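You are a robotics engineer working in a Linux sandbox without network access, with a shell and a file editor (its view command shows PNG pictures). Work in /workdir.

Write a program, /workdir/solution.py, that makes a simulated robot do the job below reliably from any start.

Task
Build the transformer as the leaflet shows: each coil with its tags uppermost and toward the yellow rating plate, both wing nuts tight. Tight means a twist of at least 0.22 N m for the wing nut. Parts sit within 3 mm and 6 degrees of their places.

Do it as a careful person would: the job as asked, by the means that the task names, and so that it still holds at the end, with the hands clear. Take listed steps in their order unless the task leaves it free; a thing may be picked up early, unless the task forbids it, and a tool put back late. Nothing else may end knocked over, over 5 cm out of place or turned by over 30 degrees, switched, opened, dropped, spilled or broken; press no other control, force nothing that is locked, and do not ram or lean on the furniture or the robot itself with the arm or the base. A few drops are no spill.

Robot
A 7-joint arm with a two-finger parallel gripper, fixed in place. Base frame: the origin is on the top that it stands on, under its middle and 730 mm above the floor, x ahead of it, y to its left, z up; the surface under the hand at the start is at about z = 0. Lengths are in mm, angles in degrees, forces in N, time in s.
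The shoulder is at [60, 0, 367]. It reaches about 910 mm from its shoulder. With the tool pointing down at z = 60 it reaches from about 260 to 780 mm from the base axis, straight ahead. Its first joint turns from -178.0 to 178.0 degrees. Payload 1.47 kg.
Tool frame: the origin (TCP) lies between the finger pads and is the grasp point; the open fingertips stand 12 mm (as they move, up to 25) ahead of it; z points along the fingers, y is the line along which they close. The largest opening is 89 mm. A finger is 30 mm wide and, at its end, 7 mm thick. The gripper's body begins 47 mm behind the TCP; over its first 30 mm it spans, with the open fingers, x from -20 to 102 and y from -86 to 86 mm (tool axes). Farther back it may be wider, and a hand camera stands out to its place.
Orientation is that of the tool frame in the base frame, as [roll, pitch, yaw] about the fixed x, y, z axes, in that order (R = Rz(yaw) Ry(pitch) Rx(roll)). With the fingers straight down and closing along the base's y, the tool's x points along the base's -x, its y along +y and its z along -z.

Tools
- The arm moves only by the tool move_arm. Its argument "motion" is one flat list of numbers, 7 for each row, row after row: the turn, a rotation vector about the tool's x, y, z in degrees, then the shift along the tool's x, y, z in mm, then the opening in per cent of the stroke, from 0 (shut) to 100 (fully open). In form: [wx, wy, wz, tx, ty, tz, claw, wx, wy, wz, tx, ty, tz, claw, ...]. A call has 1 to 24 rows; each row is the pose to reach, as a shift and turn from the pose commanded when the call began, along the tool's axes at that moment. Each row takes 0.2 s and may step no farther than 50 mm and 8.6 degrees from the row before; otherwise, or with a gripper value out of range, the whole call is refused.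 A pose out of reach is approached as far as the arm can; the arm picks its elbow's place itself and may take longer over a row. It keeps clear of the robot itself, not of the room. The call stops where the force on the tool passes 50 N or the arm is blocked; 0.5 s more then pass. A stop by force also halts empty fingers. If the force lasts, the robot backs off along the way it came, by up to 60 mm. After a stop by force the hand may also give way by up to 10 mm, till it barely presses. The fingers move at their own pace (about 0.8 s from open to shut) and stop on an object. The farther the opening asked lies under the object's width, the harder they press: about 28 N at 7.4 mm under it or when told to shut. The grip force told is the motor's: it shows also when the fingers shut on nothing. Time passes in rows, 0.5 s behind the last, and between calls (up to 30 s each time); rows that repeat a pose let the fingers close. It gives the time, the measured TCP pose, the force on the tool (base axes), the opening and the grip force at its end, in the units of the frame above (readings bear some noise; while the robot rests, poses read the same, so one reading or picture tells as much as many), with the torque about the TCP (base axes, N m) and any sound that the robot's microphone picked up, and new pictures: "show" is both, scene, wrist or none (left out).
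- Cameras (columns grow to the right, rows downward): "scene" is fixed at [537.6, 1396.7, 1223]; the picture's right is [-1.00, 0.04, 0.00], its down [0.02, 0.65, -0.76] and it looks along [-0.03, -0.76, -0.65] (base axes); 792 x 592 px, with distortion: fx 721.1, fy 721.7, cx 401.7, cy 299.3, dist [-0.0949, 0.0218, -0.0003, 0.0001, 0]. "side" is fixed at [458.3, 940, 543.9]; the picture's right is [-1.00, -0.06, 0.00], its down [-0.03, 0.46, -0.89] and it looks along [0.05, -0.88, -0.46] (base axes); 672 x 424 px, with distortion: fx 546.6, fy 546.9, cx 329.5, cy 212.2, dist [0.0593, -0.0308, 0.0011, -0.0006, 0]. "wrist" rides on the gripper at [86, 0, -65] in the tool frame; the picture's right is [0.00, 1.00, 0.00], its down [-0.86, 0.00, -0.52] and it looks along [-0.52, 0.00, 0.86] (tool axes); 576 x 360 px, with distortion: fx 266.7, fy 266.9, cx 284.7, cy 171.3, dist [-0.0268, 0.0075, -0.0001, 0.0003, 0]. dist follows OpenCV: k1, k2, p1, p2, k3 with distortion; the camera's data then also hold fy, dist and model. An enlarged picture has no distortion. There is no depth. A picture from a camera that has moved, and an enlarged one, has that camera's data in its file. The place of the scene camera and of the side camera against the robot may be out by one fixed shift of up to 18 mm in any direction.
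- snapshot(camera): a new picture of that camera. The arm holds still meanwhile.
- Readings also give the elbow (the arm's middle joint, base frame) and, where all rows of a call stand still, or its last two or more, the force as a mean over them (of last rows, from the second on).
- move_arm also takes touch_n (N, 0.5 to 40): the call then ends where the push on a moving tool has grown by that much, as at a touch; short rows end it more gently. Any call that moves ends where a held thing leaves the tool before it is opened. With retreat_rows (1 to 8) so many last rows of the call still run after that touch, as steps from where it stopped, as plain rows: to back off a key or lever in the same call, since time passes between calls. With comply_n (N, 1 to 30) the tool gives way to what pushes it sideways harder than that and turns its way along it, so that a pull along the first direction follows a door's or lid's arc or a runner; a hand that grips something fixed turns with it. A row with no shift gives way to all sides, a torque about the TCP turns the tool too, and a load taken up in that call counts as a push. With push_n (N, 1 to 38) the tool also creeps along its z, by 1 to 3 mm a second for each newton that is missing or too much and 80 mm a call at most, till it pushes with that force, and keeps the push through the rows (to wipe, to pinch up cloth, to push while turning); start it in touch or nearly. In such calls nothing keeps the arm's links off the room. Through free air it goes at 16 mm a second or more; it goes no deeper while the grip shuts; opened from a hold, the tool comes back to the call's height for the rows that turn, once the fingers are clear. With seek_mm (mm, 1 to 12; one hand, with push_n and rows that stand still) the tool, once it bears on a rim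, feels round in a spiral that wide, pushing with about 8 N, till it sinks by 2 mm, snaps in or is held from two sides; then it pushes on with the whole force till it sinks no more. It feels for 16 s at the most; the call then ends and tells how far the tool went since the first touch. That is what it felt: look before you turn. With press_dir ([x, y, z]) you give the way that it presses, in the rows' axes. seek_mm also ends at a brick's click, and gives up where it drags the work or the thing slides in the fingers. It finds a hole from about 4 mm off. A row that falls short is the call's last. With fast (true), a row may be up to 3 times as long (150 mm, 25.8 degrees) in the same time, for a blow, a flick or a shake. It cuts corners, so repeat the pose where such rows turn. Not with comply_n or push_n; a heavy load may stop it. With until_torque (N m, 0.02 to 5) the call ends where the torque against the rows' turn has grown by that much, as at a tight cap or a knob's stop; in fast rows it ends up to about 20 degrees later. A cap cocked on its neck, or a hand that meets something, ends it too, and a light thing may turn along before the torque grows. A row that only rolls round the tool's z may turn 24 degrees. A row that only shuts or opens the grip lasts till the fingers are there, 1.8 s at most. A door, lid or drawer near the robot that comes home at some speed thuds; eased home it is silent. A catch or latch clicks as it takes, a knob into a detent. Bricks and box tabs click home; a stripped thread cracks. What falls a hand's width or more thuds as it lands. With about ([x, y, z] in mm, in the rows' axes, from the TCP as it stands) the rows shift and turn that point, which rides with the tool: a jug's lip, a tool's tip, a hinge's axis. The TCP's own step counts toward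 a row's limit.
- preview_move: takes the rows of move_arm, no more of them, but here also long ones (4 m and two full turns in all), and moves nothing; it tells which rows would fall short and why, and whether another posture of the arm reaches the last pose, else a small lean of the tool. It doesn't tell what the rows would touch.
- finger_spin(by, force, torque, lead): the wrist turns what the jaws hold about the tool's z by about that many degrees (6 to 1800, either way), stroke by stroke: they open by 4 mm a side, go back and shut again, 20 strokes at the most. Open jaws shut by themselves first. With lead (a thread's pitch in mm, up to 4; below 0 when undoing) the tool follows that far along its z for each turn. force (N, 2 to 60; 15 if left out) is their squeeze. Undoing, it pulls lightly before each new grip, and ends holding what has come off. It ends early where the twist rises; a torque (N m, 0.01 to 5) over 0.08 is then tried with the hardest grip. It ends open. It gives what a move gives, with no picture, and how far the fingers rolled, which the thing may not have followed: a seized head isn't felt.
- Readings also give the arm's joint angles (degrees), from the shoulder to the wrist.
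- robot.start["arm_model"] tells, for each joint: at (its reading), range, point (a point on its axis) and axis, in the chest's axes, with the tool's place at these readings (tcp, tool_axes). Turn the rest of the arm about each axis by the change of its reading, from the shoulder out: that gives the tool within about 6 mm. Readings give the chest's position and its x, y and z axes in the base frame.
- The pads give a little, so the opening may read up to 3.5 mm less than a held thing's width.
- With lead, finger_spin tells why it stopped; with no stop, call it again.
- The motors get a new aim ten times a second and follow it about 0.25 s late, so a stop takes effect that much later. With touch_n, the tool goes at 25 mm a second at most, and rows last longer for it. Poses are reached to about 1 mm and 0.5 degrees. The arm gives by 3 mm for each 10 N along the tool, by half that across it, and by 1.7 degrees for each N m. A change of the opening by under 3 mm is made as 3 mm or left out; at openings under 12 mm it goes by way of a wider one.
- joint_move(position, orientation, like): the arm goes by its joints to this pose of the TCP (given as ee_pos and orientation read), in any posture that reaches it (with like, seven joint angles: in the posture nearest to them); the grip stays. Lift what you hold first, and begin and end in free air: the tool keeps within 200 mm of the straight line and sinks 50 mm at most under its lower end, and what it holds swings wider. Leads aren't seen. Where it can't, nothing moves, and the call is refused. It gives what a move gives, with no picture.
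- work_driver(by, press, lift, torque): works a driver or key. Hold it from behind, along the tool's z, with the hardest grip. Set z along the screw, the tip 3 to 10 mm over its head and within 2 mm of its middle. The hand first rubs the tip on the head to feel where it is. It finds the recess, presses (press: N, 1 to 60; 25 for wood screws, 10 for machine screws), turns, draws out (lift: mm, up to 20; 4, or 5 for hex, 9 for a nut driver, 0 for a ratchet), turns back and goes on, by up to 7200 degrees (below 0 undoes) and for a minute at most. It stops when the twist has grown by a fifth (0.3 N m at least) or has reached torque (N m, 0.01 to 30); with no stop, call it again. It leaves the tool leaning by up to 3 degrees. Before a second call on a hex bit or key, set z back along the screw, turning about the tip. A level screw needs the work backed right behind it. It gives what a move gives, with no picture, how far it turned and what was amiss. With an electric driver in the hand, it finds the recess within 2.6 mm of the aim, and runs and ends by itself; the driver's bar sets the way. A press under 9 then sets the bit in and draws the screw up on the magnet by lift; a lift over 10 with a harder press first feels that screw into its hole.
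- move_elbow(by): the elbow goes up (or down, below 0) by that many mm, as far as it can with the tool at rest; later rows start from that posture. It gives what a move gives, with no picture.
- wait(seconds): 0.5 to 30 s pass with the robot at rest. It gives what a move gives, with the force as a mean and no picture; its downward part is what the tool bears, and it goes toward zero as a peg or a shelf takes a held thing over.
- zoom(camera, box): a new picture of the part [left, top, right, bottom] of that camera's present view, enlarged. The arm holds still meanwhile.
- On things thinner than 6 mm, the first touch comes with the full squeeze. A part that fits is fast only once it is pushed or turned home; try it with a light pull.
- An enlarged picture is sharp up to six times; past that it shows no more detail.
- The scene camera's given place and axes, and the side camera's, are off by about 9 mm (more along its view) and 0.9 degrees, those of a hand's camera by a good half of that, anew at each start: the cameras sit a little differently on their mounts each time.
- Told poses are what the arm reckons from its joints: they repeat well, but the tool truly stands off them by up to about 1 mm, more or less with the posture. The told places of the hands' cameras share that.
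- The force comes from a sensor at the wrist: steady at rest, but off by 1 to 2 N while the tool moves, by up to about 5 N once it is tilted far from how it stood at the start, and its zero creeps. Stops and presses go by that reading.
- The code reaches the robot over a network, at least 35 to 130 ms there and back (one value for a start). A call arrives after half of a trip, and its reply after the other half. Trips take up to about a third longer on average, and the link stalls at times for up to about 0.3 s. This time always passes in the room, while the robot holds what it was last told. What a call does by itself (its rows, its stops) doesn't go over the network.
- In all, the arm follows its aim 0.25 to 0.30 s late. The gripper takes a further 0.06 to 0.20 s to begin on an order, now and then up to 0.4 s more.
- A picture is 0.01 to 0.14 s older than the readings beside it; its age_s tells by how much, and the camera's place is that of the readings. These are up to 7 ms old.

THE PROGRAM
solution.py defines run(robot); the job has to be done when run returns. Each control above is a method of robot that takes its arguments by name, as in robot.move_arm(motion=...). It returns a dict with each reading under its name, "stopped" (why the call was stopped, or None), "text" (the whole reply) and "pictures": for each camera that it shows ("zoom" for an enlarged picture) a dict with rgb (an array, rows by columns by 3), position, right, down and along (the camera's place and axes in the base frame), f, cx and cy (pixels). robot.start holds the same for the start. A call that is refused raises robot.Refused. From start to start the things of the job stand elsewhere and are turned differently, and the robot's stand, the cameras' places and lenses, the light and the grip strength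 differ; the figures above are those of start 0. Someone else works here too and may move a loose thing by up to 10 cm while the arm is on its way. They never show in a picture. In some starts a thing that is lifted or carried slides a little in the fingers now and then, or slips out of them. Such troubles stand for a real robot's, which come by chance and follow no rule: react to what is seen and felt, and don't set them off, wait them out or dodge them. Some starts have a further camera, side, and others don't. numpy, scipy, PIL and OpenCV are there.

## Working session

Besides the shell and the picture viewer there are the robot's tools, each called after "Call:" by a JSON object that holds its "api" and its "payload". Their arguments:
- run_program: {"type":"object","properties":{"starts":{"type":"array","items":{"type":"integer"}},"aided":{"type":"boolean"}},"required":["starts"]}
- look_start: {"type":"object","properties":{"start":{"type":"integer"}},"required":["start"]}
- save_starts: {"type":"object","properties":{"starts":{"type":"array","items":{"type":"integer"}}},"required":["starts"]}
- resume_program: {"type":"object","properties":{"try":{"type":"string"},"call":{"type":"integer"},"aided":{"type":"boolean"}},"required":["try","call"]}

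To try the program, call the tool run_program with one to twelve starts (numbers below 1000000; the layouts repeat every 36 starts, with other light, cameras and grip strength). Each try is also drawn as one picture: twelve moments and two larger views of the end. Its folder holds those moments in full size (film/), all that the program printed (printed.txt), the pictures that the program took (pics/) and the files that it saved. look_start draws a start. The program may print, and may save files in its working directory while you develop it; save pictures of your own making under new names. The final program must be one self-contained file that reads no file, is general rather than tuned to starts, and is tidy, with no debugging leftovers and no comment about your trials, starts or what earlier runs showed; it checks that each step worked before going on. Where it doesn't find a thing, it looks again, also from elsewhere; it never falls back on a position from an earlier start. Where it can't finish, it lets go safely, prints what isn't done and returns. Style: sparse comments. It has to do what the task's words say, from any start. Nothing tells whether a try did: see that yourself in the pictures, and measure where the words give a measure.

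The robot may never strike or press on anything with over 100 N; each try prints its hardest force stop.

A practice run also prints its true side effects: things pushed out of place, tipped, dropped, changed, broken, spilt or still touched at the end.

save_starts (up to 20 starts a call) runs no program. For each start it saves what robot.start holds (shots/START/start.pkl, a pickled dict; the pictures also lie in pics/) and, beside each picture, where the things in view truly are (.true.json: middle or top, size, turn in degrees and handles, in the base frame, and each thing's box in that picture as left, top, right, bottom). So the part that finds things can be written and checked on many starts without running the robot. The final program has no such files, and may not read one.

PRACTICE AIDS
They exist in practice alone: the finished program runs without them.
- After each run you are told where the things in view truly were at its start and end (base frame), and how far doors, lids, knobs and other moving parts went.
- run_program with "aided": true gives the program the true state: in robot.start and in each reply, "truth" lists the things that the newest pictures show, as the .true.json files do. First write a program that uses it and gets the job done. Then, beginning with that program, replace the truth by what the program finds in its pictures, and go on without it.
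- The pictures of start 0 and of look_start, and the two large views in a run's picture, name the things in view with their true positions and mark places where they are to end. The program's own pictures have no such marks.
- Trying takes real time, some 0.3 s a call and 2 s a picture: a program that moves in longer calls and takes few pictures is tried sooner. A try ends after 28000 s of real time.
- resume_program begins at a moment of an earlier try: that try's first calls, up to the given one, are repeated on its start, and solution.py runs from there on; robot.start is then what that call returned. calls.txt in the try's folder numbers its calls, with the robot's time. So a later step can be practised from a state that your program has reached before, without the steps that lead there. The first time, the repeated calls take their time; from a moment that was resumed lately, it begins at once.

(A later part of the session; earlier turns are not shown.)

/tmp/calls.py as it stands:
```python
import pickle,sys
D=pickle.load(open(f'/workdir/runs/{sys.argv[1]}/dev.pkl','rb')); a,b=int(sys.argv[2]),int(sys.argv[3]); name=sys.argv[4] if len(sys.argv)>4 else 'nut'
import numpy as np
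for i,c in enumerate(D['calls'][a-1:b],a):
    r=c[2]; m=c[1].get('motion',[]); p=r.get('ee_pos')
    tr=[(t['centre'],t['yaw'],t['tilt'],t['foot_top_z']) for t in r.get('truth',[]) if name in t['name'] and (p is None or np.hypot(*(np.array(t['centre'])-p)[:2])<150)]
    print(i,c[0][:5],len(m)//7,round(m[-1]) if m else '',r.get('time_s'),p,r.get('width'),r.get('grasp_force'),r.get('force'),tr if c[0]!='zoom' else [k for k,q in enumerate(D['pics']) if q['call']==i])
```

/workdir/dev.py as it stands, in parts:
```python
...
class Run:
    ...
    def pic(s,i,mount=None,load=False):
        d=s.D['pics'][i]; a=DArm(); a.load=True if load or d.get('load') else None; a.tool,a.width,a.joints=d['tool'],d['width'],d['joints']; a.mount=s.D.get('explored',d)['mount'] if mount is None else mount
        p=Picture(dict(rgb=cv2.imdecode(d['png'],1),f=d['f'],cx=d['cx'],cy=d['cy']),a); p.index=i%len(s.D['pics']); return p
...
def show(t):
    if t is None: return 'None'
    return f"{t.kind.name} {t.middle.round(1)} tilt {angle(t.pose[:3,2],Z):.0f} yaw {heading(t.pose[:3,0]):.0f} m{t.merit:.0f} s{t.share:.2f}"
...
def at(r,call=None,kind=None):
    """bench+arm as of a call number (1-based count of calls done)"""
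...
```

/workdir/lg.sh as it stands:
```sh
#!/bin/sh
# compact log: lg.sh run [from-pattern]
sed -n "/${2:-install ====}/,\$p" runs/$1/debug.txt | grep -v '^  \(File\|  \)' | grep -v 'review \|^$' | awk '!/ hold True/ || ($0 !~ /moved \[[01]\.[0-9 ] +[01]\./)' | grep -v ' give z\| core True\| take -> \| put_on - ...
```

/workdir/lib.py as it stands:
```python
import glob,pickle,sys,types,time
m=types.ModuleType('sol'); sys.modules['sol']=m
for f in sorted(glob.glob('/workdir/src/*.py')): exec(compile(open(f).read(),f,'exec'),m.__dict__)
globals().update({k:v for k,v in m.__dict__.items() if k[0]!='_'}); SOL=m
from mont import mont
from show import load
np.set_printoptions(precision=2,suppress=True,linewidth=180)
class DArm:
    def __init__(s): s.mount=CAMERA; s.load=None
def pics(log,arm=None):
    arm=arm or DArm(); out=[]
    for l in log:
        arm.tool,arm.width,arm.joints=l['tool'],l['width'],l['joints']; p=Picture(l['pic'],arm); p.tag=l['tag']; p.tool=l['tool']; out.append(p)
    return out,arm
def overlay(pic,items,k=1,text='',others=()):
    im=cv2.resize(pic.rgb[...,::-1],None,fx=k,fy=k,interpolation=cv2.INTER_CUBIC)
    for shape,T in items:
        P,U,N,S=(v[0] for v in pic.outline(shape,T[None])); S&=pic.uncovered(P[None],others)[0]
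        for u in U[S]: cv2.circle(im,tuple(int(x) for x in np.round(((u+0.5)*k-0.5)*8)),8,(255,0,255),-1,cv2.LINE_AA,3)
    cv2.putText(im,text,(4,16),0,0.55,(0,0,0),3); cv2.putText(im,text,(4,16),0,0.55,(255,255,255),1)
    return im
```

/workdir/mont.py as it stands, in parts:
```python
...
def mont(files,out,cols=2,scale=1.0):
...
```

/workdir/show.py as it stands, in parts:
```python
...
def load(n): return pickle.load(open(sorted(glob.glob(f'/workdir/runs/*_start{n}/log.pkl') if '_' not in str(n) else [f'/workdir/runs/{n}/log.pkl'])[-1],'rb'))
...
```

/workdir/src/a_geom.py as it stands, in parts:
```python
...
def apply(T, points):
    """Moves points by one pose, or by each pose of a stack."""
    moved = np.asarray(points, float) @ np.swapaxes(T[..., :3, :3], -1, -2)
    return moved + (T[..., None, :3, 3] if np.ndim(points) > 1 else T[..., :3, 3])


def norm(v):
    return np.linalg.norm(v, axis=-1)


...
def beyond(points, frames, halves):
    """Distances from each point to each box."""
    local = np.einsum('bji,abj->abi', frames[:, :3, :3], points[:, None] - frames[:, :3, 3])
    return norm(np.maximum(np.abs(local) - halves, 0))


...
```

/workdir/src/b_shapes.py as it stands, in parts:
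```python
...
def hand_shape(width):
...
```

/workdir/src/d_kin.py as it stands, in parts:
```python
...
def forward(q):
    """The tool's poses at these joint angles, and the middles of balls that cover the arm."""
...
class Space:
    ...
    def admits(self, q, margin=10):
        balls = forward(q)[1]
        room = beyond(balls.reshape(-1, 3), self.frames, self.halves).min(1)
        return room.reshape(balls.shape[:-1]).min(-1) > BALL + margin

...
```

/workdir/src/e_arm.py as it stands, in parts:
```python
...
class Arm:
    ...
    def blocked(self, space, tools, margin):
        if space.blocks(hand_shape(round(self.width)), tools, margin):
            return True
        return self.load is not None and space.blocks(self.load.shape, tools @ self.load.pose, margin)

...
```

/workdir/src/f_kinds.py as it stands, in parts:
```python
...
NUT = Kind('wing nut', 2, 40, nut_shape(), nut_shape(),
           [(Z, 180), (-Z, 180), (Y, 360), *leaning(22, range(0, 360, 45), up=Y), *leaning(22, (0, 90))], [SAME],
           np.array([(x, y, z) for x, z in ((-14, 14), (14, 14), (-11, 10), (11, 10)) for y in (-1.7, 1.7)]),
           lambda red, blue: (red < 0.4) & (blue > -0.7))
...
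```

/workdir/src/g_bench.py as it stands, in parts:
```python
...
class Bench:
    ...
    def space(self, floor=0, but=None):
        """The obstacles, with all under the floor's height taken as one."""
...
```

Call:
{"api": "run_program", "payload": {"starts": [0,7,17,1], "aided": true}}

```text
start 0: the program ran to its end; ended at 336 s after 203 calls; force stops 0; side effects: none; picture: runs/021_start0/film.png
truly, at the start (base frame, mm): fibre collar middle [534.0, 195.0, 19.0], turned -135.0 degrees; fibre collar middle [590.0, 251.0, 19.0], turned -135.0 degrees; yellow coil middle [685.0, 393.0, 19.0], turned -172.0 degrees; green coil middle [617.0, 178.0, 21.0], turned -144.0 degrees; fibre collar middle [277.0, -23.0, 19.0], turned -133.0 degrees; fibre collar middle [222.0, -81.0, 19.0], turned -133.0 degrees; yellow coil middle [377.0, -113.0, 24.0], turned -167.0 degrees; green coil middle [295.0, -150.0, 21.0], turned -133.0 degrees; laminated yoke middle [735.0, 151.0, 16.0], turned 48.0 degrees; clamp strap middle [222.0, -205.0, 20.0], turned -43.0 degrees; wing nut middle [787.0, 295.0, 8.0], turned 141.0 degrees; wing nut middle [193.0, -265.0, 11.0], turned -160.0 degrees; transformer core middle [445.0, 50.0, 70.0], turned -135.0 degrees; transformer leaflet middle [565.0, -187.0, 133.0], turned -132.0 degrees; yoke board middle [252.0, -116.0, 10.0], turned -133.0 degrees; coil board middle [626.0, 223.0, 10.0], turned -135.0 degrees
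truly, at the end (base frame, mm): fibre collar middle [534.0, 195.0, 19.0], turned -135.0 degrees; fibre collar middle [590.0, 251.0, 19.0], turned -135.0 degrees; yellow coil middle [685.0, 393.0, 19.0], turned -172.0 degrees; green coil middle [617.0, 178.0, 21.0], turned -144.0 degrees; fibre collar middle [277.0, -23.0, 19.0], turned -133.0 degrees; fibre collar middle [222.0, -81.0, 19.0], turned -133.0 degrees; yellow coil middle [377.0, -113.0, 24.0], turned -167.0 degrees; green coil middle [295.0, -150.0, 21.0], turned -133.0 degrees; laminated yoke middle [735.0, 151.0, 16.0], turned 48.0 degrees; clamp strap middle [222.0, -205.0, 20.0], turned -43.0 degrees; wing nut middle [442.0, 309.0, 11.0], turned 20.0 degrees; wing nut middle [393.0, 270.0, 11.0], turned -150.0 degrees; coil board middle [626.0, 223.0, 10.0], turned -135.0 degrees; transformer core middle [445.0, 50.0, 70.0], turned -135.0 degrees
explored t=98 pics=43 things=12 boards=2 leaflet=True
ready held [ 0. -0. 35.] rot [ 0.  0. -0.] w 4.0
TROUBLE take the part slipped out
TROUBLE approach the part is not where it was
TROUBLE approach the part is not where it was
TROUBLE approach the part is not where it was
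TROUBLE set_down no way with the part
TROUBLE set_down no way with the part
TROUBLE set_down no way with the part
TROUBLE set_down no way with the part
TROUBLE set_down no way with the part
TROUBLE set_down no way with the part
TROUBLE set_down no way with the part
TROUBLE set_down no way with the part
TROUBLE set_down no way with the part
TROUBLE set_down no way with the part
TROUBLE set_down no way with the part
TROUBLE set_down no way with the part
Not finished: the wing nut would not go on. Not put on: collar, collar, yellow coil, yellow coil, collar, collar, green coil, green coil, yoke, strap, wing nut.
TROUBLE set_down no way with the part
t=336 real=491 cpu=115 calls=203

start 7: the program ran to its end; ended at 356 s after 239 calls; force stops 0; side effects: none; picture: runs/021_start7/film.png
truly, at the start (base frame, mm): fibre collar middle [467.0, 130.0, 19.0], turned -136.0 degrees; fibre collar middle [524.0, 185.0, 19.0], turned -136.0 degrees; yellow coil middle [563.0, 68.0, 24.0], turned -44.0 degrees; green coil middle [682.0, 93.0, 17.0], turned -19.0 degrees; fibre collar middle [197.0, -101.0, 19.0], turned -131.0 degrees; fibre collar middle [145.0, -161.0, 19.0], turned -131.0 degrees; yellow coil middle [272.0, -166.0, 24.0], turned -131.0 degrees; green coil middle [220.0, -226.0, 21.0], turned -131.0 degrees; laminated yoke middle [619.0, 187.0, 21.0], turned -60.0 degrees; clamp strap middle [149.0, -284.0, 20.0], turned -41.0 degrees; wing nut middle [648.0, 278.0, 7.0], turned 109.0 degrees; wing nut middle [170.0, -371.0, 8.0], turned 75.0 degrees; transformer leaflet middle [480.0, -292.0, 133.0], turned -141.0 degrees; yoke board middle [175.0, -194.0, 10.0], turned -131.0 degrees; transformer core middle [375.0, -21.0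, 70.0], turned -135.0 degrees
truly, at the end (base frame, mm): fibre collar middle [467.0, 130.0, 19.0], turned -136.0 degrees; fibre collar middle [524.0, 185.0, 19.0], turned -136.0 degrees; yellow coil middle [563.0, 68.0, 24.0], turned -44.0 degrees; green coil middle [682.0, 93.0, 17.0], turned -19.0 degrees; fibre collar middle [197.0, -101.0, 19.0], turned -131.0 degrees; fibre collar middle [145.0, -161.0, 19.0], turned -131.0 degrees; yellow coil middle [272.0, -166.0, 24.0], turned -131.0 degrees; green coil middle [220.0, -226.0, 21.0], turned -131.0 degrees; laminated yoke middle [619.0, 187.0, 21.0], turned -60.0 degrees; clamp strap middle [149.0, -284.0, 20.0], turned -41.0 degrees; wing nut middle [382.0, 310.0, 11.0], turned -150.0 degrees; wing nut middle [324.0, 199.0, 11.0], turned -150.0 degrees; transformer core middle [375.0, -21.0, 70.0], turned -135.0 degrees; coil board middle [559.0, 156.0, 10.0], turned -136.0 degrees
explored t=145 pics=75 things=12 boards=2 leaflet=True
ready held [-0.   0.  35.5] rot [-0.  -0.9  0. ] w 4.0
ready held [-0.3  0.  35. ] rot [-0.  -0.3 -0. ] w 4.0
t=356 real=541 cpu=109 calls=239

start 17: the program ran to its end; ended at 346 s after 172 calls; force stops 0; side effects: none; picture: runs/021_start17/film.png
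truly, at the start (base frame, mm): fibre collar middle [240.0, 415.0, 19.0], turned -90.0 degrees; fibre collar middle [240.0, 495.0, 19.0], turned -90.0 degrees; yellow coil middle [279.0, 587.0, 24.0], turned 88.0 degrees; green coil middle [182.0, 628.0, 20.0], turned 73.0 degrees; fibre collar middle [214.0, 86.0, 19.0], turned -89.0 degrees; fibre collar middle [216.0, 6.0, 19.0], turned -89.0 degrees; yellow coil middle [343.0, 83.0, 24.0], turned -54.0 degrees; green coil middle [374.0, -9.0, 21.0], turned 84.0 degrees; laminated yoke middle [296.0, 680.0, 12.0], turned 35.0 degrees; clamp strap middle [303.0, -82.0, 20.0], turned 1.0 degrees; wing nut middle [163.0, 526.0, 7.0], turned -96.0 degrees; wing nut middle [297.0, -142.0, 7.0], turned 16.0 degrees; transformer leaflet middle [540.0, 343.0, 133.0], turned -95.0 degrees; transformer core middle [280.0, 250.0, 70.0], turned -90.0 degrees; coil board middle [285.0, 500.0, 10.0], turned -90.0 degrees; yoke board middle [261.0, 2.0, 10.0], turned -89.0 degrees
truly, at the end (base frame, mm): fibre collar middle [240.0, 415.0, 19.0], turned -90.0 degrees; fibre collar middle [240.0, 495.0, 19.0], turned -90.0 degrees; yellow coil middle [279.0, 587.0, 24.0], turned 88.0 degrees; green coil middle [182.0, 628.0, 20.0], turned 73.0 degrees; fibre collar middle [214.0, 86.0, 19.0], turned -89.0 degrees; fibre collar middle [216.0, 6.0, 19.0], turned -89.0 degrees; yellow coil middle [343.0, 83.0, 24.0], turned -54.0 degrees; green coil middle [374.0, -9.0, 21.0], turned 84.0 degrees; laminated yoke middle [296.0, 680.0, 12.0], turned 35.0 degrees; clamp strap middle [303.0, -82.0, 20.0], turned 1.0 degrees; wing nut middle [211.0, 343.0, 7.0], turned 12.0 degrees; wing nut middle [86.0, 455.0, 7.0], turned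 -178.0 degrees; coil board middle [285.0, 500.0, 10.0], turned -90.0 degrees; transformer core middle [280.0, 250.0, 70.0], turned -90.0 degrees
explored t=119 pics=46 things=12 boards=2 leaflet=True
TROUBLE set_down the part slipped out
TROUBLE take the part slipped out
TROUBLE approach no way to the part
TROUBLE approach no way to the part
Not finished: no wing nut was found. Not put on: collar, collar, yellow coil, yellow coil, collar, collar, green coil, green coil, yoke, strap, wing nut, wing nut.
t=346 real=742 cpu=390 calls=172

start 1: the program ran to its end; ended at 321 s after 190 calls; force stops 0; side effects: none; picture: runs/021_start1/film.png
truly, at the start (base frame, mm): fibre collar middle [242.0, 411.0, 19.0], turned -89.0 degrees; fibre collar middle [241.0, 491.0, 19.0], turned -89.0 degrees; yellow coil middle [385.0, 480.0, 24.0], turned -174.0 degrees; green coil middle [390.0, 678.0, 12.0], turned 120.0 degrees; fibre collar middle [230.0, 46.0, 19.0], turned -96.0 degrees; fibre collar middle [222.0, -33.0, 19.0], turned -96.0 degrees; yellow coil middle [351.0, 24.0, 24.0], turned 83.0 degrees; green coil middle [321.0, -43.0, 21.0], turned -96.0 degrees; laminated yoke middle [202.0, 640.0, 19.0], turned -37.0 degrees; clamp strap middle [298.0, -131.0, 20.0], turned -6.0 degrees; wing nut middle [408.0, 558.0, 8.0], turned 92.0 degrees; wing nut middle [390.0, -48.0, 7.0], turned -137.0 degrees; transformer core middle [280.0, 250.0, 70.0], turned -90.0 degrees; yoke board middle [267.0, -43.0, 10.0], turned -96.0 degrees; transformer leaflet middle [563.0, 365.0, 133.0], turned -88.0 degrees
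truly, at the end (base frame, mm): fibre collar middle [242.0, 411.0, 19.0], turned -89.0 degrees; fibre collar middle [241.0, 491.0, 19.0], turned -89.0 degrees; yellow coil middle [385.0, 480.0, 24.0], turned -174.0 degrees; green coil middle [390.0, 678.0, 12.0], turned 120.0 degrees; fibre collar middle [230.0, 46.0, 19.0], turned -96.0 degrees; fibre collar middle [222.0, -33.0, 19.0], turned -96.0 degrees; yellow coil middle [351.0, 24.0, 24.0], turned 83.0 degrees; green coil middle [321.0, -43.0, 21.0], turned -96.0 degrees; laminated yoke middle [202.0, 640.0, 19.0], turned -37.0 degrees; clamp strap middle [298.0, -131.0, 20.0], turned -6.0 degrees; wing nut middle [89.0, 426.0, 11.0], turned 90.0 degrees; wing nut middle [91.0, 506.0, 11.0], turned 90.0 degrees; coil board middle [286.0, 496.0, 10.0], turned -89.0 degrees; transformer core middle [280.0, 250.0, 70.0], turned -90.0 degrees
explored t=117 pics=43 things=12 boards=2 leaflet=True
TROUBLE take the part slipped out
ready held [-0.2  0.  35.2] rot [ 0. -1. -0.] w 3.9
ready held [-0.3  0.  35.5] rot [ 0.  -1.7 -0. ] w 3.9
t=321 real=463 cpu=98 calls=190
```

```bash
cd /workdir; ./lg.sh 021_start0 | head -75
```

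```text
[64 98s] install ======== wing nut -36 133.5
[64 98s] choose -> wing nut [ 193.1 -266.3   10.6] tilt 0 yaw 21 m78 s0.82 p[42] cost 2 Y lean 0 tcp [ 193.1 -266.3   35.6] open 29 slant 0  
[67 113s] rej wing nut [ 192.3 -265.1   10.6] tilt 0 yaw 21 m30 s0.54 p[42, 43]
[67 113s] add wing nut [ 192.3 -265.1   10.6] tilt 0 yaw 21 m74 s0.81 p[43]
[74 122s] NUT READY held [ 0. -0. 35.] rot [ 0.  0. -0.] w 4.0
[80 133s]   stop: move_arm stopped in row 10: the force on the tool changed by as much as was ask  [0.3 0.2 0.5]
[83 136s] add wing nut [392.6 270.5  10.6] tilt 0 yaw 30 m68 s0.77 p[48]
[83 136s] set_down -> [393.2 270.7   0.9]
[83 136s] install ======== wing nut 36 133.5
[83 136s] choose -> wing nut [788.  294.6   7.5] tilt 91 yaw 141 m77 s0.76 p[19] cost 348 X lean 22 tcp [784.2 289.8  28.9] open 52 slant 0 graze 
[87 144s] add wing nut [787.  294.8   7.4] tilt 91 yaw 141 m64 s0.68 p[19, 49]
[92 152s]   stop: move_arm stopped in row 7: the force on the tool changed by as much as was aske  [-0.1  0.2  0.5]
[92 152s] lower -> short 3.2 z 26.8 F [-0.1  0.2  0.5]
[96 157s] hold True held [-18.3  -0.1  16.4] rot [ -2.  -21.6  -0.4] w 38.0 moved [2.3 2. ] s0.68 p52
[96 157s] needs regrip held [-18.3  -0.1  16.4] rot [ -2.  -21.6  -0.4] w 38.0
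[104 169s] add wing nut [482.1 358.8   6.5] tilt 118 yaw 119 m64 s0.76 p[54]
[104 169s] set_down -> [468.3 351.5   8.9]
[104 169s] choose -> wing nut [482.1 358.8   6.5] tilt 118 yaw 119 m64 s0.76 p[54] cost 218 X lean 0 tcp [495.8 366.4  24.7] open 52 slant 0 graze 
[108 175s] add wing nut [481.6 358.8   6.4] tilt 118 yaw 118 m62 s0.74 p[54, 55]
[113 183s]   stop: move_arm stopped in row 7: the force on the tool changed by as much as was aske  [-0.3  0.   0.7]
[113 183s] lower -> short 3.7 z 22.9 F [-0.3  0.   0.7]
[117 188s] hold True held [-21.4  -0.1  14.6] rot [ -4.7 -19.8  -1.1] w 38.0 moved [2.1 7.6] s0.70 p58
[117 188s] needs regrip held [-21.4  -0.1  14.6] rot [ -4.7 -19.8  -1.1] w 38.0
[119 190s] hold True held [-21.5  -0.2  14.2] rot [ -3.7 -21.8   0.2] w 38.0 moved [0.5 2.6] s0.69 p59
[124 199s] add wing nut [451.  384.3   7.2] tilt 123 yaw 125 m58 s0.76 p[60]
[124 199s] set_down -> [441.4 378.3  10. ]
[124 199s] choose -> wing nut [451.  384.3   7.2] tilt 123 yaw 125 m58 s0.76 p[60] cost 219 X lean 0 tcp [463.5 393.2  25. ] open 52 slant 0 graze 
[127 203s] add wing nut [450.9 384.2   6.3] tilt 117 yaw 125 m63 s0.74 p[60, 61]
[132 211s]   stop: move_arm stopped in row 6: the force on the tool changed by as much as was aske  [0.  0.1 0.8]
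[132 211s] lower -> short 3.5 z 23.0 F [0.  0.1 0.8]
[135 216s]   stop: move_arm stopped in row 5: the held thing left the tool; the commanded pose is   [-0.1  0.3  0. ]
[135 216s] take TROUBLE the part slipped out
[136 218s] look_about (['wing nut'], array([460.7, 391.2,  79.7]))
[140 225s] look_at -> (True, (array([460.7, 391.2,   0. ]), -35, 380))
[142 225s] add collar [534.8 194.   19.5] tilt 1 yaw -45 m182 s0.77 p[22, 65]
[143 225s] add collar [591.1 250.8  19.3] tilt 1 yaw 135 m166 s0.71 p[23, 66]
[144 225s] add wing nut [433.6 303.1  12.1] tilt 17 yaw -164 m52 s0.67 p[67]
[144 225s] choose -> wing nut [433.6 303.1  12.1] tilt 17 yaw -164 m52 s0.67 p[67] cost 11 Y lean 17 tcp [433.9 310.2  36. ] open 29 slant 0  
[150 236s] rej wing nut [433.  303.4  11.9] tilt 14 yaw -163 m5 s0.38 p[68]
[150 236s] approach TROUBLE the part is not where it was
[151 238s] look_about (['wing nut'], array([433.6, 303.1,  12.1]))
[153 242s] look_at -> (True, (array([433.6, 303.1,   0. ]), -35, 380))
[155 242s] add wing nut [434.1 303.   10.7] tilt 3 yaw 17 m45 s0.63 p[70]
[155 242s] choose -> wing nut [434.1 303.   10.7] tilt 3 yaw 17 m45 s0.63 p[70] cost 4 Y lean 0 tcp [434.1 303.   35.7] open 29 slant 0  
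[159 249s] rej wing nut [434.6 303.4  10.9] tilt 4 yaw 20 m4 s0.38 p[71]
[159 249s] approach TROUBLE the part is not where it was
[160 251s] look_about (['wing nut'], array([434.1, 303. ,  10.7]))
[162 255s] look_at -> (True, (array([434.1, 303. ,   0. ]), -35, 380))
[164 255s] rej None
[165 255s] add wing nut [434.3 302.9  10.7] tilt 3 yaw 16 m44 s0.62 p[74]
[165 255s] choose -> wing nut [434.3 302.9  10.7] tilt 3 yaw 16 m44 s0.62 p[74] cost 4 Y lean 0 tcp [434.3 302.9  35.7] open 29 slant 0  
[169 263s] rej wing nut [434.4 303.4  10.9] tilt 3 yaw 20 m6 s0.39 p[75]
[169 263s] approach TROUBLE the part is not where it was
[170 265s] look_about (['wing nut'], array([434.3, 302.9,  10.7]))
[172 269s] look_at -> (True, (array([434.3, 302.9,   0. ]), -35, 380))
[174 269s] add wing nut [432.7 302.5  12.7] tilt 26 yaw 20 m46 s0.65 p[77]
[174 269s] choose -> wing nut [432.7 302.5  12.7] tilt 26 yaw 20 m46 s0.65 p[77] cost 14 Y lean 26 tcp [421.9 300.9  35.2] open 29 slant 0  
[179 278s] add wing nut [431.9 302.8  10.7] tilt 39 yaw 22 m44 s0.63 p[77, 78]
[186 287s] hold True held [-6.  -0.  42.1] rot [-0.   0.6  0. ] w 4.0 moved [7.9 0.2] s0.58 p81
[186 287s] needs regrip held [-6.  -0.  42.1] rot [-0.   0.6  0. ] w 4.0
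[187 291s] set_down TROUBLE no way with the part
[188 293s] set_down TROUBLE no way with the part
[189 296s] set_down TROUBLE no way with the part
[190 299s] set_down TROUBLE no way with the part
[191 302s] set_down TROUBLE no way with the part
[192 304s] set_down TROUBLE no way with the part
[193 308s] set_down TROUBLE no way with the part
[194 310s] set_down TROUBLE no way with the part
[195 313s] set_down TROUBLE no way with the part
[196 316s] set_down TROUBLE no way with the part
[197 319s] set_down TROUBLE no way with the part
[198 321s] set_down TROUBLE no way with the part
[199 324s] set_down TROUBLE no way with the part
```

```bash
cd /workdir && ./lg.sh 021_start17 | grep -v "look_at" | head -70
```

```text
[69 119s] install ======== wing nut -36 133.5
[69 119s] choose -> wing nut [163.9 525.7   7.2] tilt 91 yaw -96 m62 s0.73 p[11, 21] cost 155 X lean 0 tcp [156.4 526.5  25. ] open 52 slant 0 graze 
[73 137s] add wing nut [164.1 526.3   7.5] tilt 91 yaw -96 m68 s0.74 p[11, 21, 46]
[78 146s]   stop: move_arm stopped in row 7: the force on the tool changed by as much as was aske  [0.2 0.3 1.1]
[78 146s] lower -> short 3.4 z 22.5 F [0.2 0.3 1.1]
[82 150s] needs regrip held [-23.5  -0.   17.1] rot [-15.4  -0.5   0.6] w 37.2
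[83 154s]   stop: joint_move the held thing left the tool; the commanded pose is now the measured o  [0.5 2.2 4.2]
[84 155s] set_down TROUBLE the part slipped out
[85 157s] look_about (['wing nut'], array([140.8, 448.1, 223.2]))
[88 161s] add wing nut [211.1 342.2   8.1] tilt 87 yaw 12 m62 s0.68 p[51]
[88 161s] choose -> wing nut [ 297.4 -142.9    6.6] tilt 117 yaw 16 m79 s0.78 p[45] cost 218 X lean 0 tcp [ 300.5 -154.2   25. ] open 52 slant 0 graze 
[92 170s] add wing nut [ 297.2 -142.6    6.4] tilt 117 yaw 16 m79 s0.79 p[45, 52]
[97 178s]   stop: move_arm stopped in row 7: the force on the tool changed by as much as was aske  [0.5 0.3 0.6]
[97 178s] lower -> short 2.3 z 22.3 F [0.5 0.3 0.6]
[101 183s] hold True held [21.8 -0.7 13.3] rot [-1.  23.8 -1.7] w 38.0 moved [2.1 4.1] s0.72 p55
[101 183s] needs regrip held [21.8 -0.7 13.3] rot [-1.  23.8 -1.7] w 38.0
[109 197s] add wing nut [ 80.  443.6   6.4] tilt 117 yaw 152 m64 s0.72 p[57]
[109 197s] set_down -> [ 75.  434.4  12.4]
[109 197s] choose -> wing nut [ 80.  443.6   6.4] tilt 117 yaw 152 m64 s0.72 p[57] cost 216 X lean 0 tcp [ 85.6 453.8  25. ] open 52 slant 0 graze 
[112 201s] add wing nut [ 79.8 443.8   6.6] tilt 117 yaw 152 m64 s0.72 p[57, 58]
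[117 210s]   stop: move_arm stopped in row 7: the force on the tool changed by as much as was aske  [0.4 0.1 0.7]
[117 210s] lower -> short 3.0 z 22.7 F [0.4 0.1 0.7]
[121 214s] hold True held [21.9  0.3 13. ] rot [ 2.  25.6  0.9] w 38.0 moved [1.2 2.2] s0.69 p61
[121 214s] needs regrip held [21.9  0.3 13. ] rot [ 2.  25.6  0.9] w 38.0
[128 224s] add wing nut [ 76.8 442.2   4.7] tilt 90 yaw 148 m58 s0.66 p[63]
[128 224s] set_down -> [ 74.2 433.9  12.7]
[128 224s] choose -> wing nut [ 76.8 442.2   4.7] tilt 90 yaw 148 m58 s0.66 p[63] cost 153 X lean 0 tcp [ 80.8 448.6  22.4] open 52 slant 0 graze 
[132 234s] add wing nut [ 76.  440.2   7.6] tilt 90 yaw 147 m68 s0.71 p[63, 64]
[137 243s]   stop: move_arm stopped in row 6: the force on the tool changed by as much as was aske  [0.  0.2 0.9]
[137 243s] lower -> short 2.6 z 22.8 F [0.  0.2 0.9]
[140 247s]   stop: move_arm stopped in row 5: the held thing left the tool; the commanded pose is   [0.2 0.  0. ]
[140 247s] take TROUBLE the part slipped out
[141 249s] look_about (['wing nut'], array([ 80. , 446.6,  78.7]))
[145 252s] add wing nut [211.2 340.8   7.7] tilt 89 yaw 12 m69 s0.71 p[51, 68]
[146 252s] add wing nut [100.8 450.4   7.1] tilt 115 yaw 159 m62 s0.79 p[69]
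[146 252s] choose -> wing nut [100.8 450.4   7.1] tilt 115 yaw 159 m62 s0.79 p[69] cost 221 X lean 0 tcp [107.2 467.5  25. ] open 52 slant 0 graze 
[149 258s] add wing nut [ 99.6 448.6   4.2] tilt 116 yaw 159 m65 s0.76 p[69, 70]
[156 268s]   stop: move_arm stopped in row 3: the force on the tool changed by as much as was aske  [0.  0.1 0.8]
[156 268s] lower -> short 5.5 z 22.7 F [0.  0.1 0.8]
[160 272s] hold True held [-26.7   1.4  14. ] rot [  2.  -19.8  -3.8] w 38.0 moved [2.9 7.8] s0.68 p73
[160 272s] needs regrip held [-26.7   1.4  14. ] rot [  2.  -19.8  -3.8] w 38.0
[163 277s] hold True held [-27.6   2.5  13.8] rot [  3.6 -21.4  -7.2] w 37.5 moved [1.5 4.1] s0.65 p74
[168 285s] add wing nut [ 86.5 454.3   7.2] tilt 90 yaw -178 m78 s0.74 p[75]
[168 285s] set_down -> [ 84.5 443.3   7.8]
[168 285s] choose -> wing nut [ 86.5 454.3   7.2] tilt 90 yaw -178 m78 s0.74 p[75] cost 151 X lean 0 tcp [ 86.2 461.8  24.9] open 52 slant 0 graze 
[168 285s] approach TROUBLE no way to the part
[169 290s] look_about (['wing nut'], array([ 86.5, 454.3,   7.2]))
[169 290s] choose -> wing nut [211.2 340.8   7.7] tilt 89 yaw 12 m69 s0.71 p[51, 68] cost -20 push lean 0 tcp [233.9 359.8  34.7] open 0 slant 0  [-34.5 -28.9   0. ]
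[169 290s] approach TROUBLE no way to the part
[170 311s] look_about (['wing nut'], array([211.2, 340.8,   7.7]))
```

```bash
cd /workdir && cat > /tmp/t22.py <<'EOF'
import sys; sys.path.insert(0,'/workdir')
from dev import *
r=Run('021_start0'); ims=[]
ev=[e for e in r.D['events'] if e[0] in('add','rej') and e[1] and e[1]['kind']=='wing nut']
for i in (43,67,68,70,71,78,80,81):
    p=r.pic(i); e=[e for e in ev if e[2]==i]
    ims.append(overlay(p,[(NUT.shape,e[-1][1]['pose'])] if e else [],1,f'p{i}'))
mont(ims,'v/a.png',4,0.75)
b,a=at(r,187,NUT); print(a.tool,a.joints, a.width); sp=b.space(45)
print('blocked',[a.blocked(sp,a.tool,m) for m in (-5,-10,-15)], sp.admits(a.joints,-5), apply(a.tool@a.load.pose,NUT.shape.vertices)[:,2].min())
r=Run('021_start17'); b,a=at(r,168); print(a.tool,a.joints,a.width); sp=b.space(45)
print('blocked',[a.blocked(sp,a.tool,m) for m in (-5,-10,-15)], [sp.admits(a.joints,m) for m in (-5,-15,-25)], apply(a.tool,hand_shape(44).vertices)[:,2].min())
EOF
python /tmp/t22.py
```

```text
Traceback (most recent call last):
  File "/tmp/t22.py", line 9, in <module>
    b,a=at(r,187,NUT); print(a.tool,a.joints, a.width); sp=b.space(45)
        ~~^^^^^^^^^^^
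  File "/workdir/dev.py", line 29, in at
    m=apply(a.tool@a.load.pose,kind.shape.middle); b.things.remove(min((t for t in b.things if t.kind is kind),key=lambda t:norm((t.middle-m)[:2])))
                                                                   ~~~^^^^^^^^^^^^^^^^^^^^^^^^^^^^^^^^^^^^^^^^^^^^^^^^^^^^^^^^^^^^^^^^^^^^^^^^^^^^^
ValueError: min() iterable argument is empty
```

View /workdir/v/a.png

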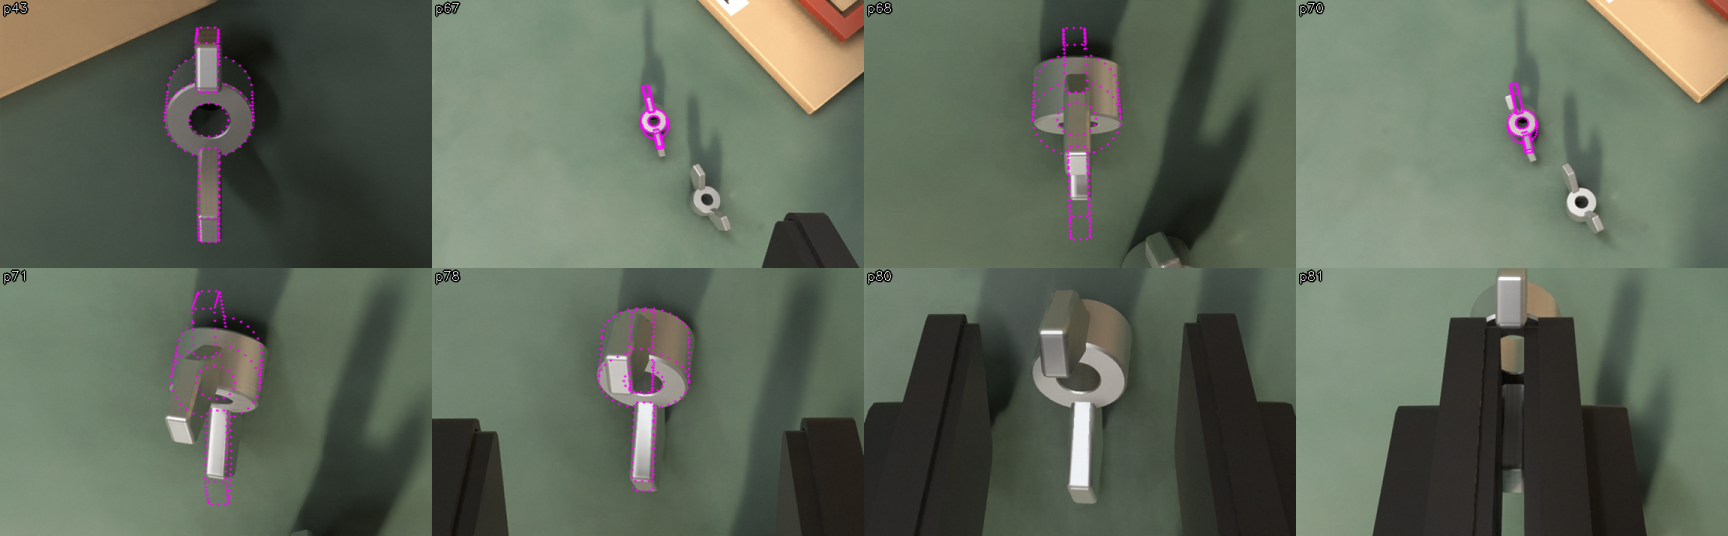

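```bash
cd /workdir && python - <<'EOF'
import re
s=open('dev.py').read()
s=s.replace("m=apply(a.tool@a.load.pose,kind.shape.middle); b.things.remove(min((t for t in b.things if t.kind is kind),key=lambda t:norm((t.middle-m)[:2])))","m=apply(a.tool@a.load.pose,kind.shape.middle); b.things=[t for t in b.things if t.kind is not kind or norm((t.middle-m)[:2])>30]")
open('dev.py','w').write(s)
EOF
sed -i '/^for i in (43/,/^mont/d' /tmp/t22.py; cat >> /tmp/t22.py <<'EOF'
t=[t for t in b.things if t.kind is NUT][-1]; print([show(t) for t in b.things if t.kind is NUT])
EOF
python /tmp/t22.py; python /tmp/calls.py 021_start17 160 172; grep -n REFUSED runs/021_start*/debug.txt | head
```

```text
[[  0.73   0.29   0.62 414.8 ]
 [  0.29  -0.95   0.11 305.2 ]
 [  0.62   0.1   -0.78  84.6 ]
 [  0.     0.     0.     1.  ]] [ 98.9  44.3 -43.6 148.1  10.3 -25.   40.9] 4.0
blocked [True, False, False] True 43.40623101593245
[[  0.11   0.99   0.09  84.  ]
 [  0.92  -0.14   0.36 464.  ]
 [  0.37   0.04  -0.93  85.2 ]
 [  0.     0.     0.     1.  ]] [102.4  25.3 -13.5 145.6  -1.6 -11.3  10.3] 45.2
blocked [False, False, False] [np.False_, np.True_, np.True_] 56.82347680123825
['wing nut [211.2 340.8   7.7] tilt 89 yaw 12 m69 s0.71']
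160 zoom 0  None None None None None [73]
161 joint 0  274.9 [81.4, 393.2, 155.2] 37.5 27.6 [-0.3, 0.1, -0.1] [([211.0, 343.0, 7.0], 12.0, 90, [-5.0, 20.0]), ([82.0, 383.0, 133.0], -176.0, 92, [125.0, 141.0])]
162 joint 0  276.9 [84.8, 464.1, 85.3] 37.5 27.8 [-0.2, 0.4, -0.1] [([85.0, 454.0, 63.0], -176.0, 92, [55.0, 71.0])]
163 zoom 0  None None None None None [74]
164 move_ 4 0 279.3 [85.8, 462.6, 46.0] 37.5 27.4 [-0.3, 0.4, -0.1] [([86.0, 454.0, 23.0], -179.0, 90, [16.0, 31.0])]
165 move_ 11 0 282.2 [83.8, 464.2, 30.7] 37.5 28.0 [0.0, 0.4, -0.2] [([84.0, 455.0, 8.0], -179.0, 91, [1.0, 16.0])]
166 move_ 2 51 283.5 [83.8, 464.2, 30.6] 45.2 0.0 [0.1, 0.2, 0.0] [([86.0, 455.0, 7.0], -178.0, 90, [-5.0, 20.0])]
167 move_ 5 51 285.1 [84.0, 464.0, 85.2] 45.2 0.1 [0.2, 0.4, 0.0] [([86.0, 455.0, 7.0], -178.0, 90, [-5.0, 20.0])]
168 zoom 0  None None None None None [75]
169 move_ 2 100 289.6 [84.2, 463.9, 85.2] 88.8 0.0 [0.0, 0.2, -0.2] [([86.0, 455.0, 7.0], -178.0, 90, [-5.0, 20.0])]
170 move_ 2 100 311.2 [84.2, 463.9, 85.2] 88.8 0.1 [0.0, 0.1, -0.3] [([86.0, 455.0, 7.0], -178.0, 90, [-5.0, 20.0])]
171 move_ 14 100 344.7 [84.8, 465.3, 252.3] 88.8 0.1 [-0.2, -0.1, -0.4] [([86.0, 455.0, 7.0], -178.0, 90, [-5.0, 20.0])]
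172 move_ 2 100 345.8 [84.6, 465.3, 252.0] 88.8 0.0 [-0.3, 0.0, -0.2] [([86.0, 455.0, 7.0], -178.0, 90, [-5.0, 20.0])]
```

```bash
cd /workdir && cat >> /tmp/t22.py <<'EOF'
balls=forward(a.joints)[1]; d=beyond(balls,sp.frames,sp.halves); print(balls.round(), d.min(1), d.argmin(1)); k=d.argmin(1)[d.min(1).argmin()]; print(sp.frames[k][:3,3], sp.halves[k])
print([ (c[0],c[1].get('like'),c[2].get('joint angles')) for c in r.D['calls'][160:162]])
EOF
python /tmp/t22.py | tail -14
```

```text
 [  0.     0.     0.     1.  ]] [102.4  25.3 -13.5 145.6  -1.6 -11.3  10.3] 45.2
blocked [False, False, False] [np.False_, np.True_, np.True_] 56.82347680123825
['wing nut [211.2 340.8   7.7] tilt 89 yaw 12 m69 s0.71']
[[ 80. 170. 615.]
 [-10. 170. 606.]
 [ 42. 262. 535.]
 [ 50. 275. 456.]
 [ 58. 289. 378.]
 [107. 305. 291.]
 [ 27. 303. 283.]
 [ 63. 379. 305.]
 [ 68. 400. 249.]] [134.95  45.4  104.12 116.62 129.8  180.84 113.52 193.87 203.34] [5 5 5 5 5 5 5 5 0]
[-100.  180.  650.] [ 45.  45. 555.]
[('joint_move', [69.29305265717231, 0.41469107939736227, 12.882251639903338, 159.70573867632447, -25.033475282332, 0.008068651762357604, 21.0], [70.5, 0.4, 11.5, 159.9, -25.0, -0.3, 21.0]), ('joint_move', [92.8127799303124, 24.16508032684434, -5.253315583141281, 144.92773312719535, -0.787726421387929, -8.787856060505334, 3.0], [93.0, 24.3, -6.8, 144.8, -7.7, -9.0, 9.1])]
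```

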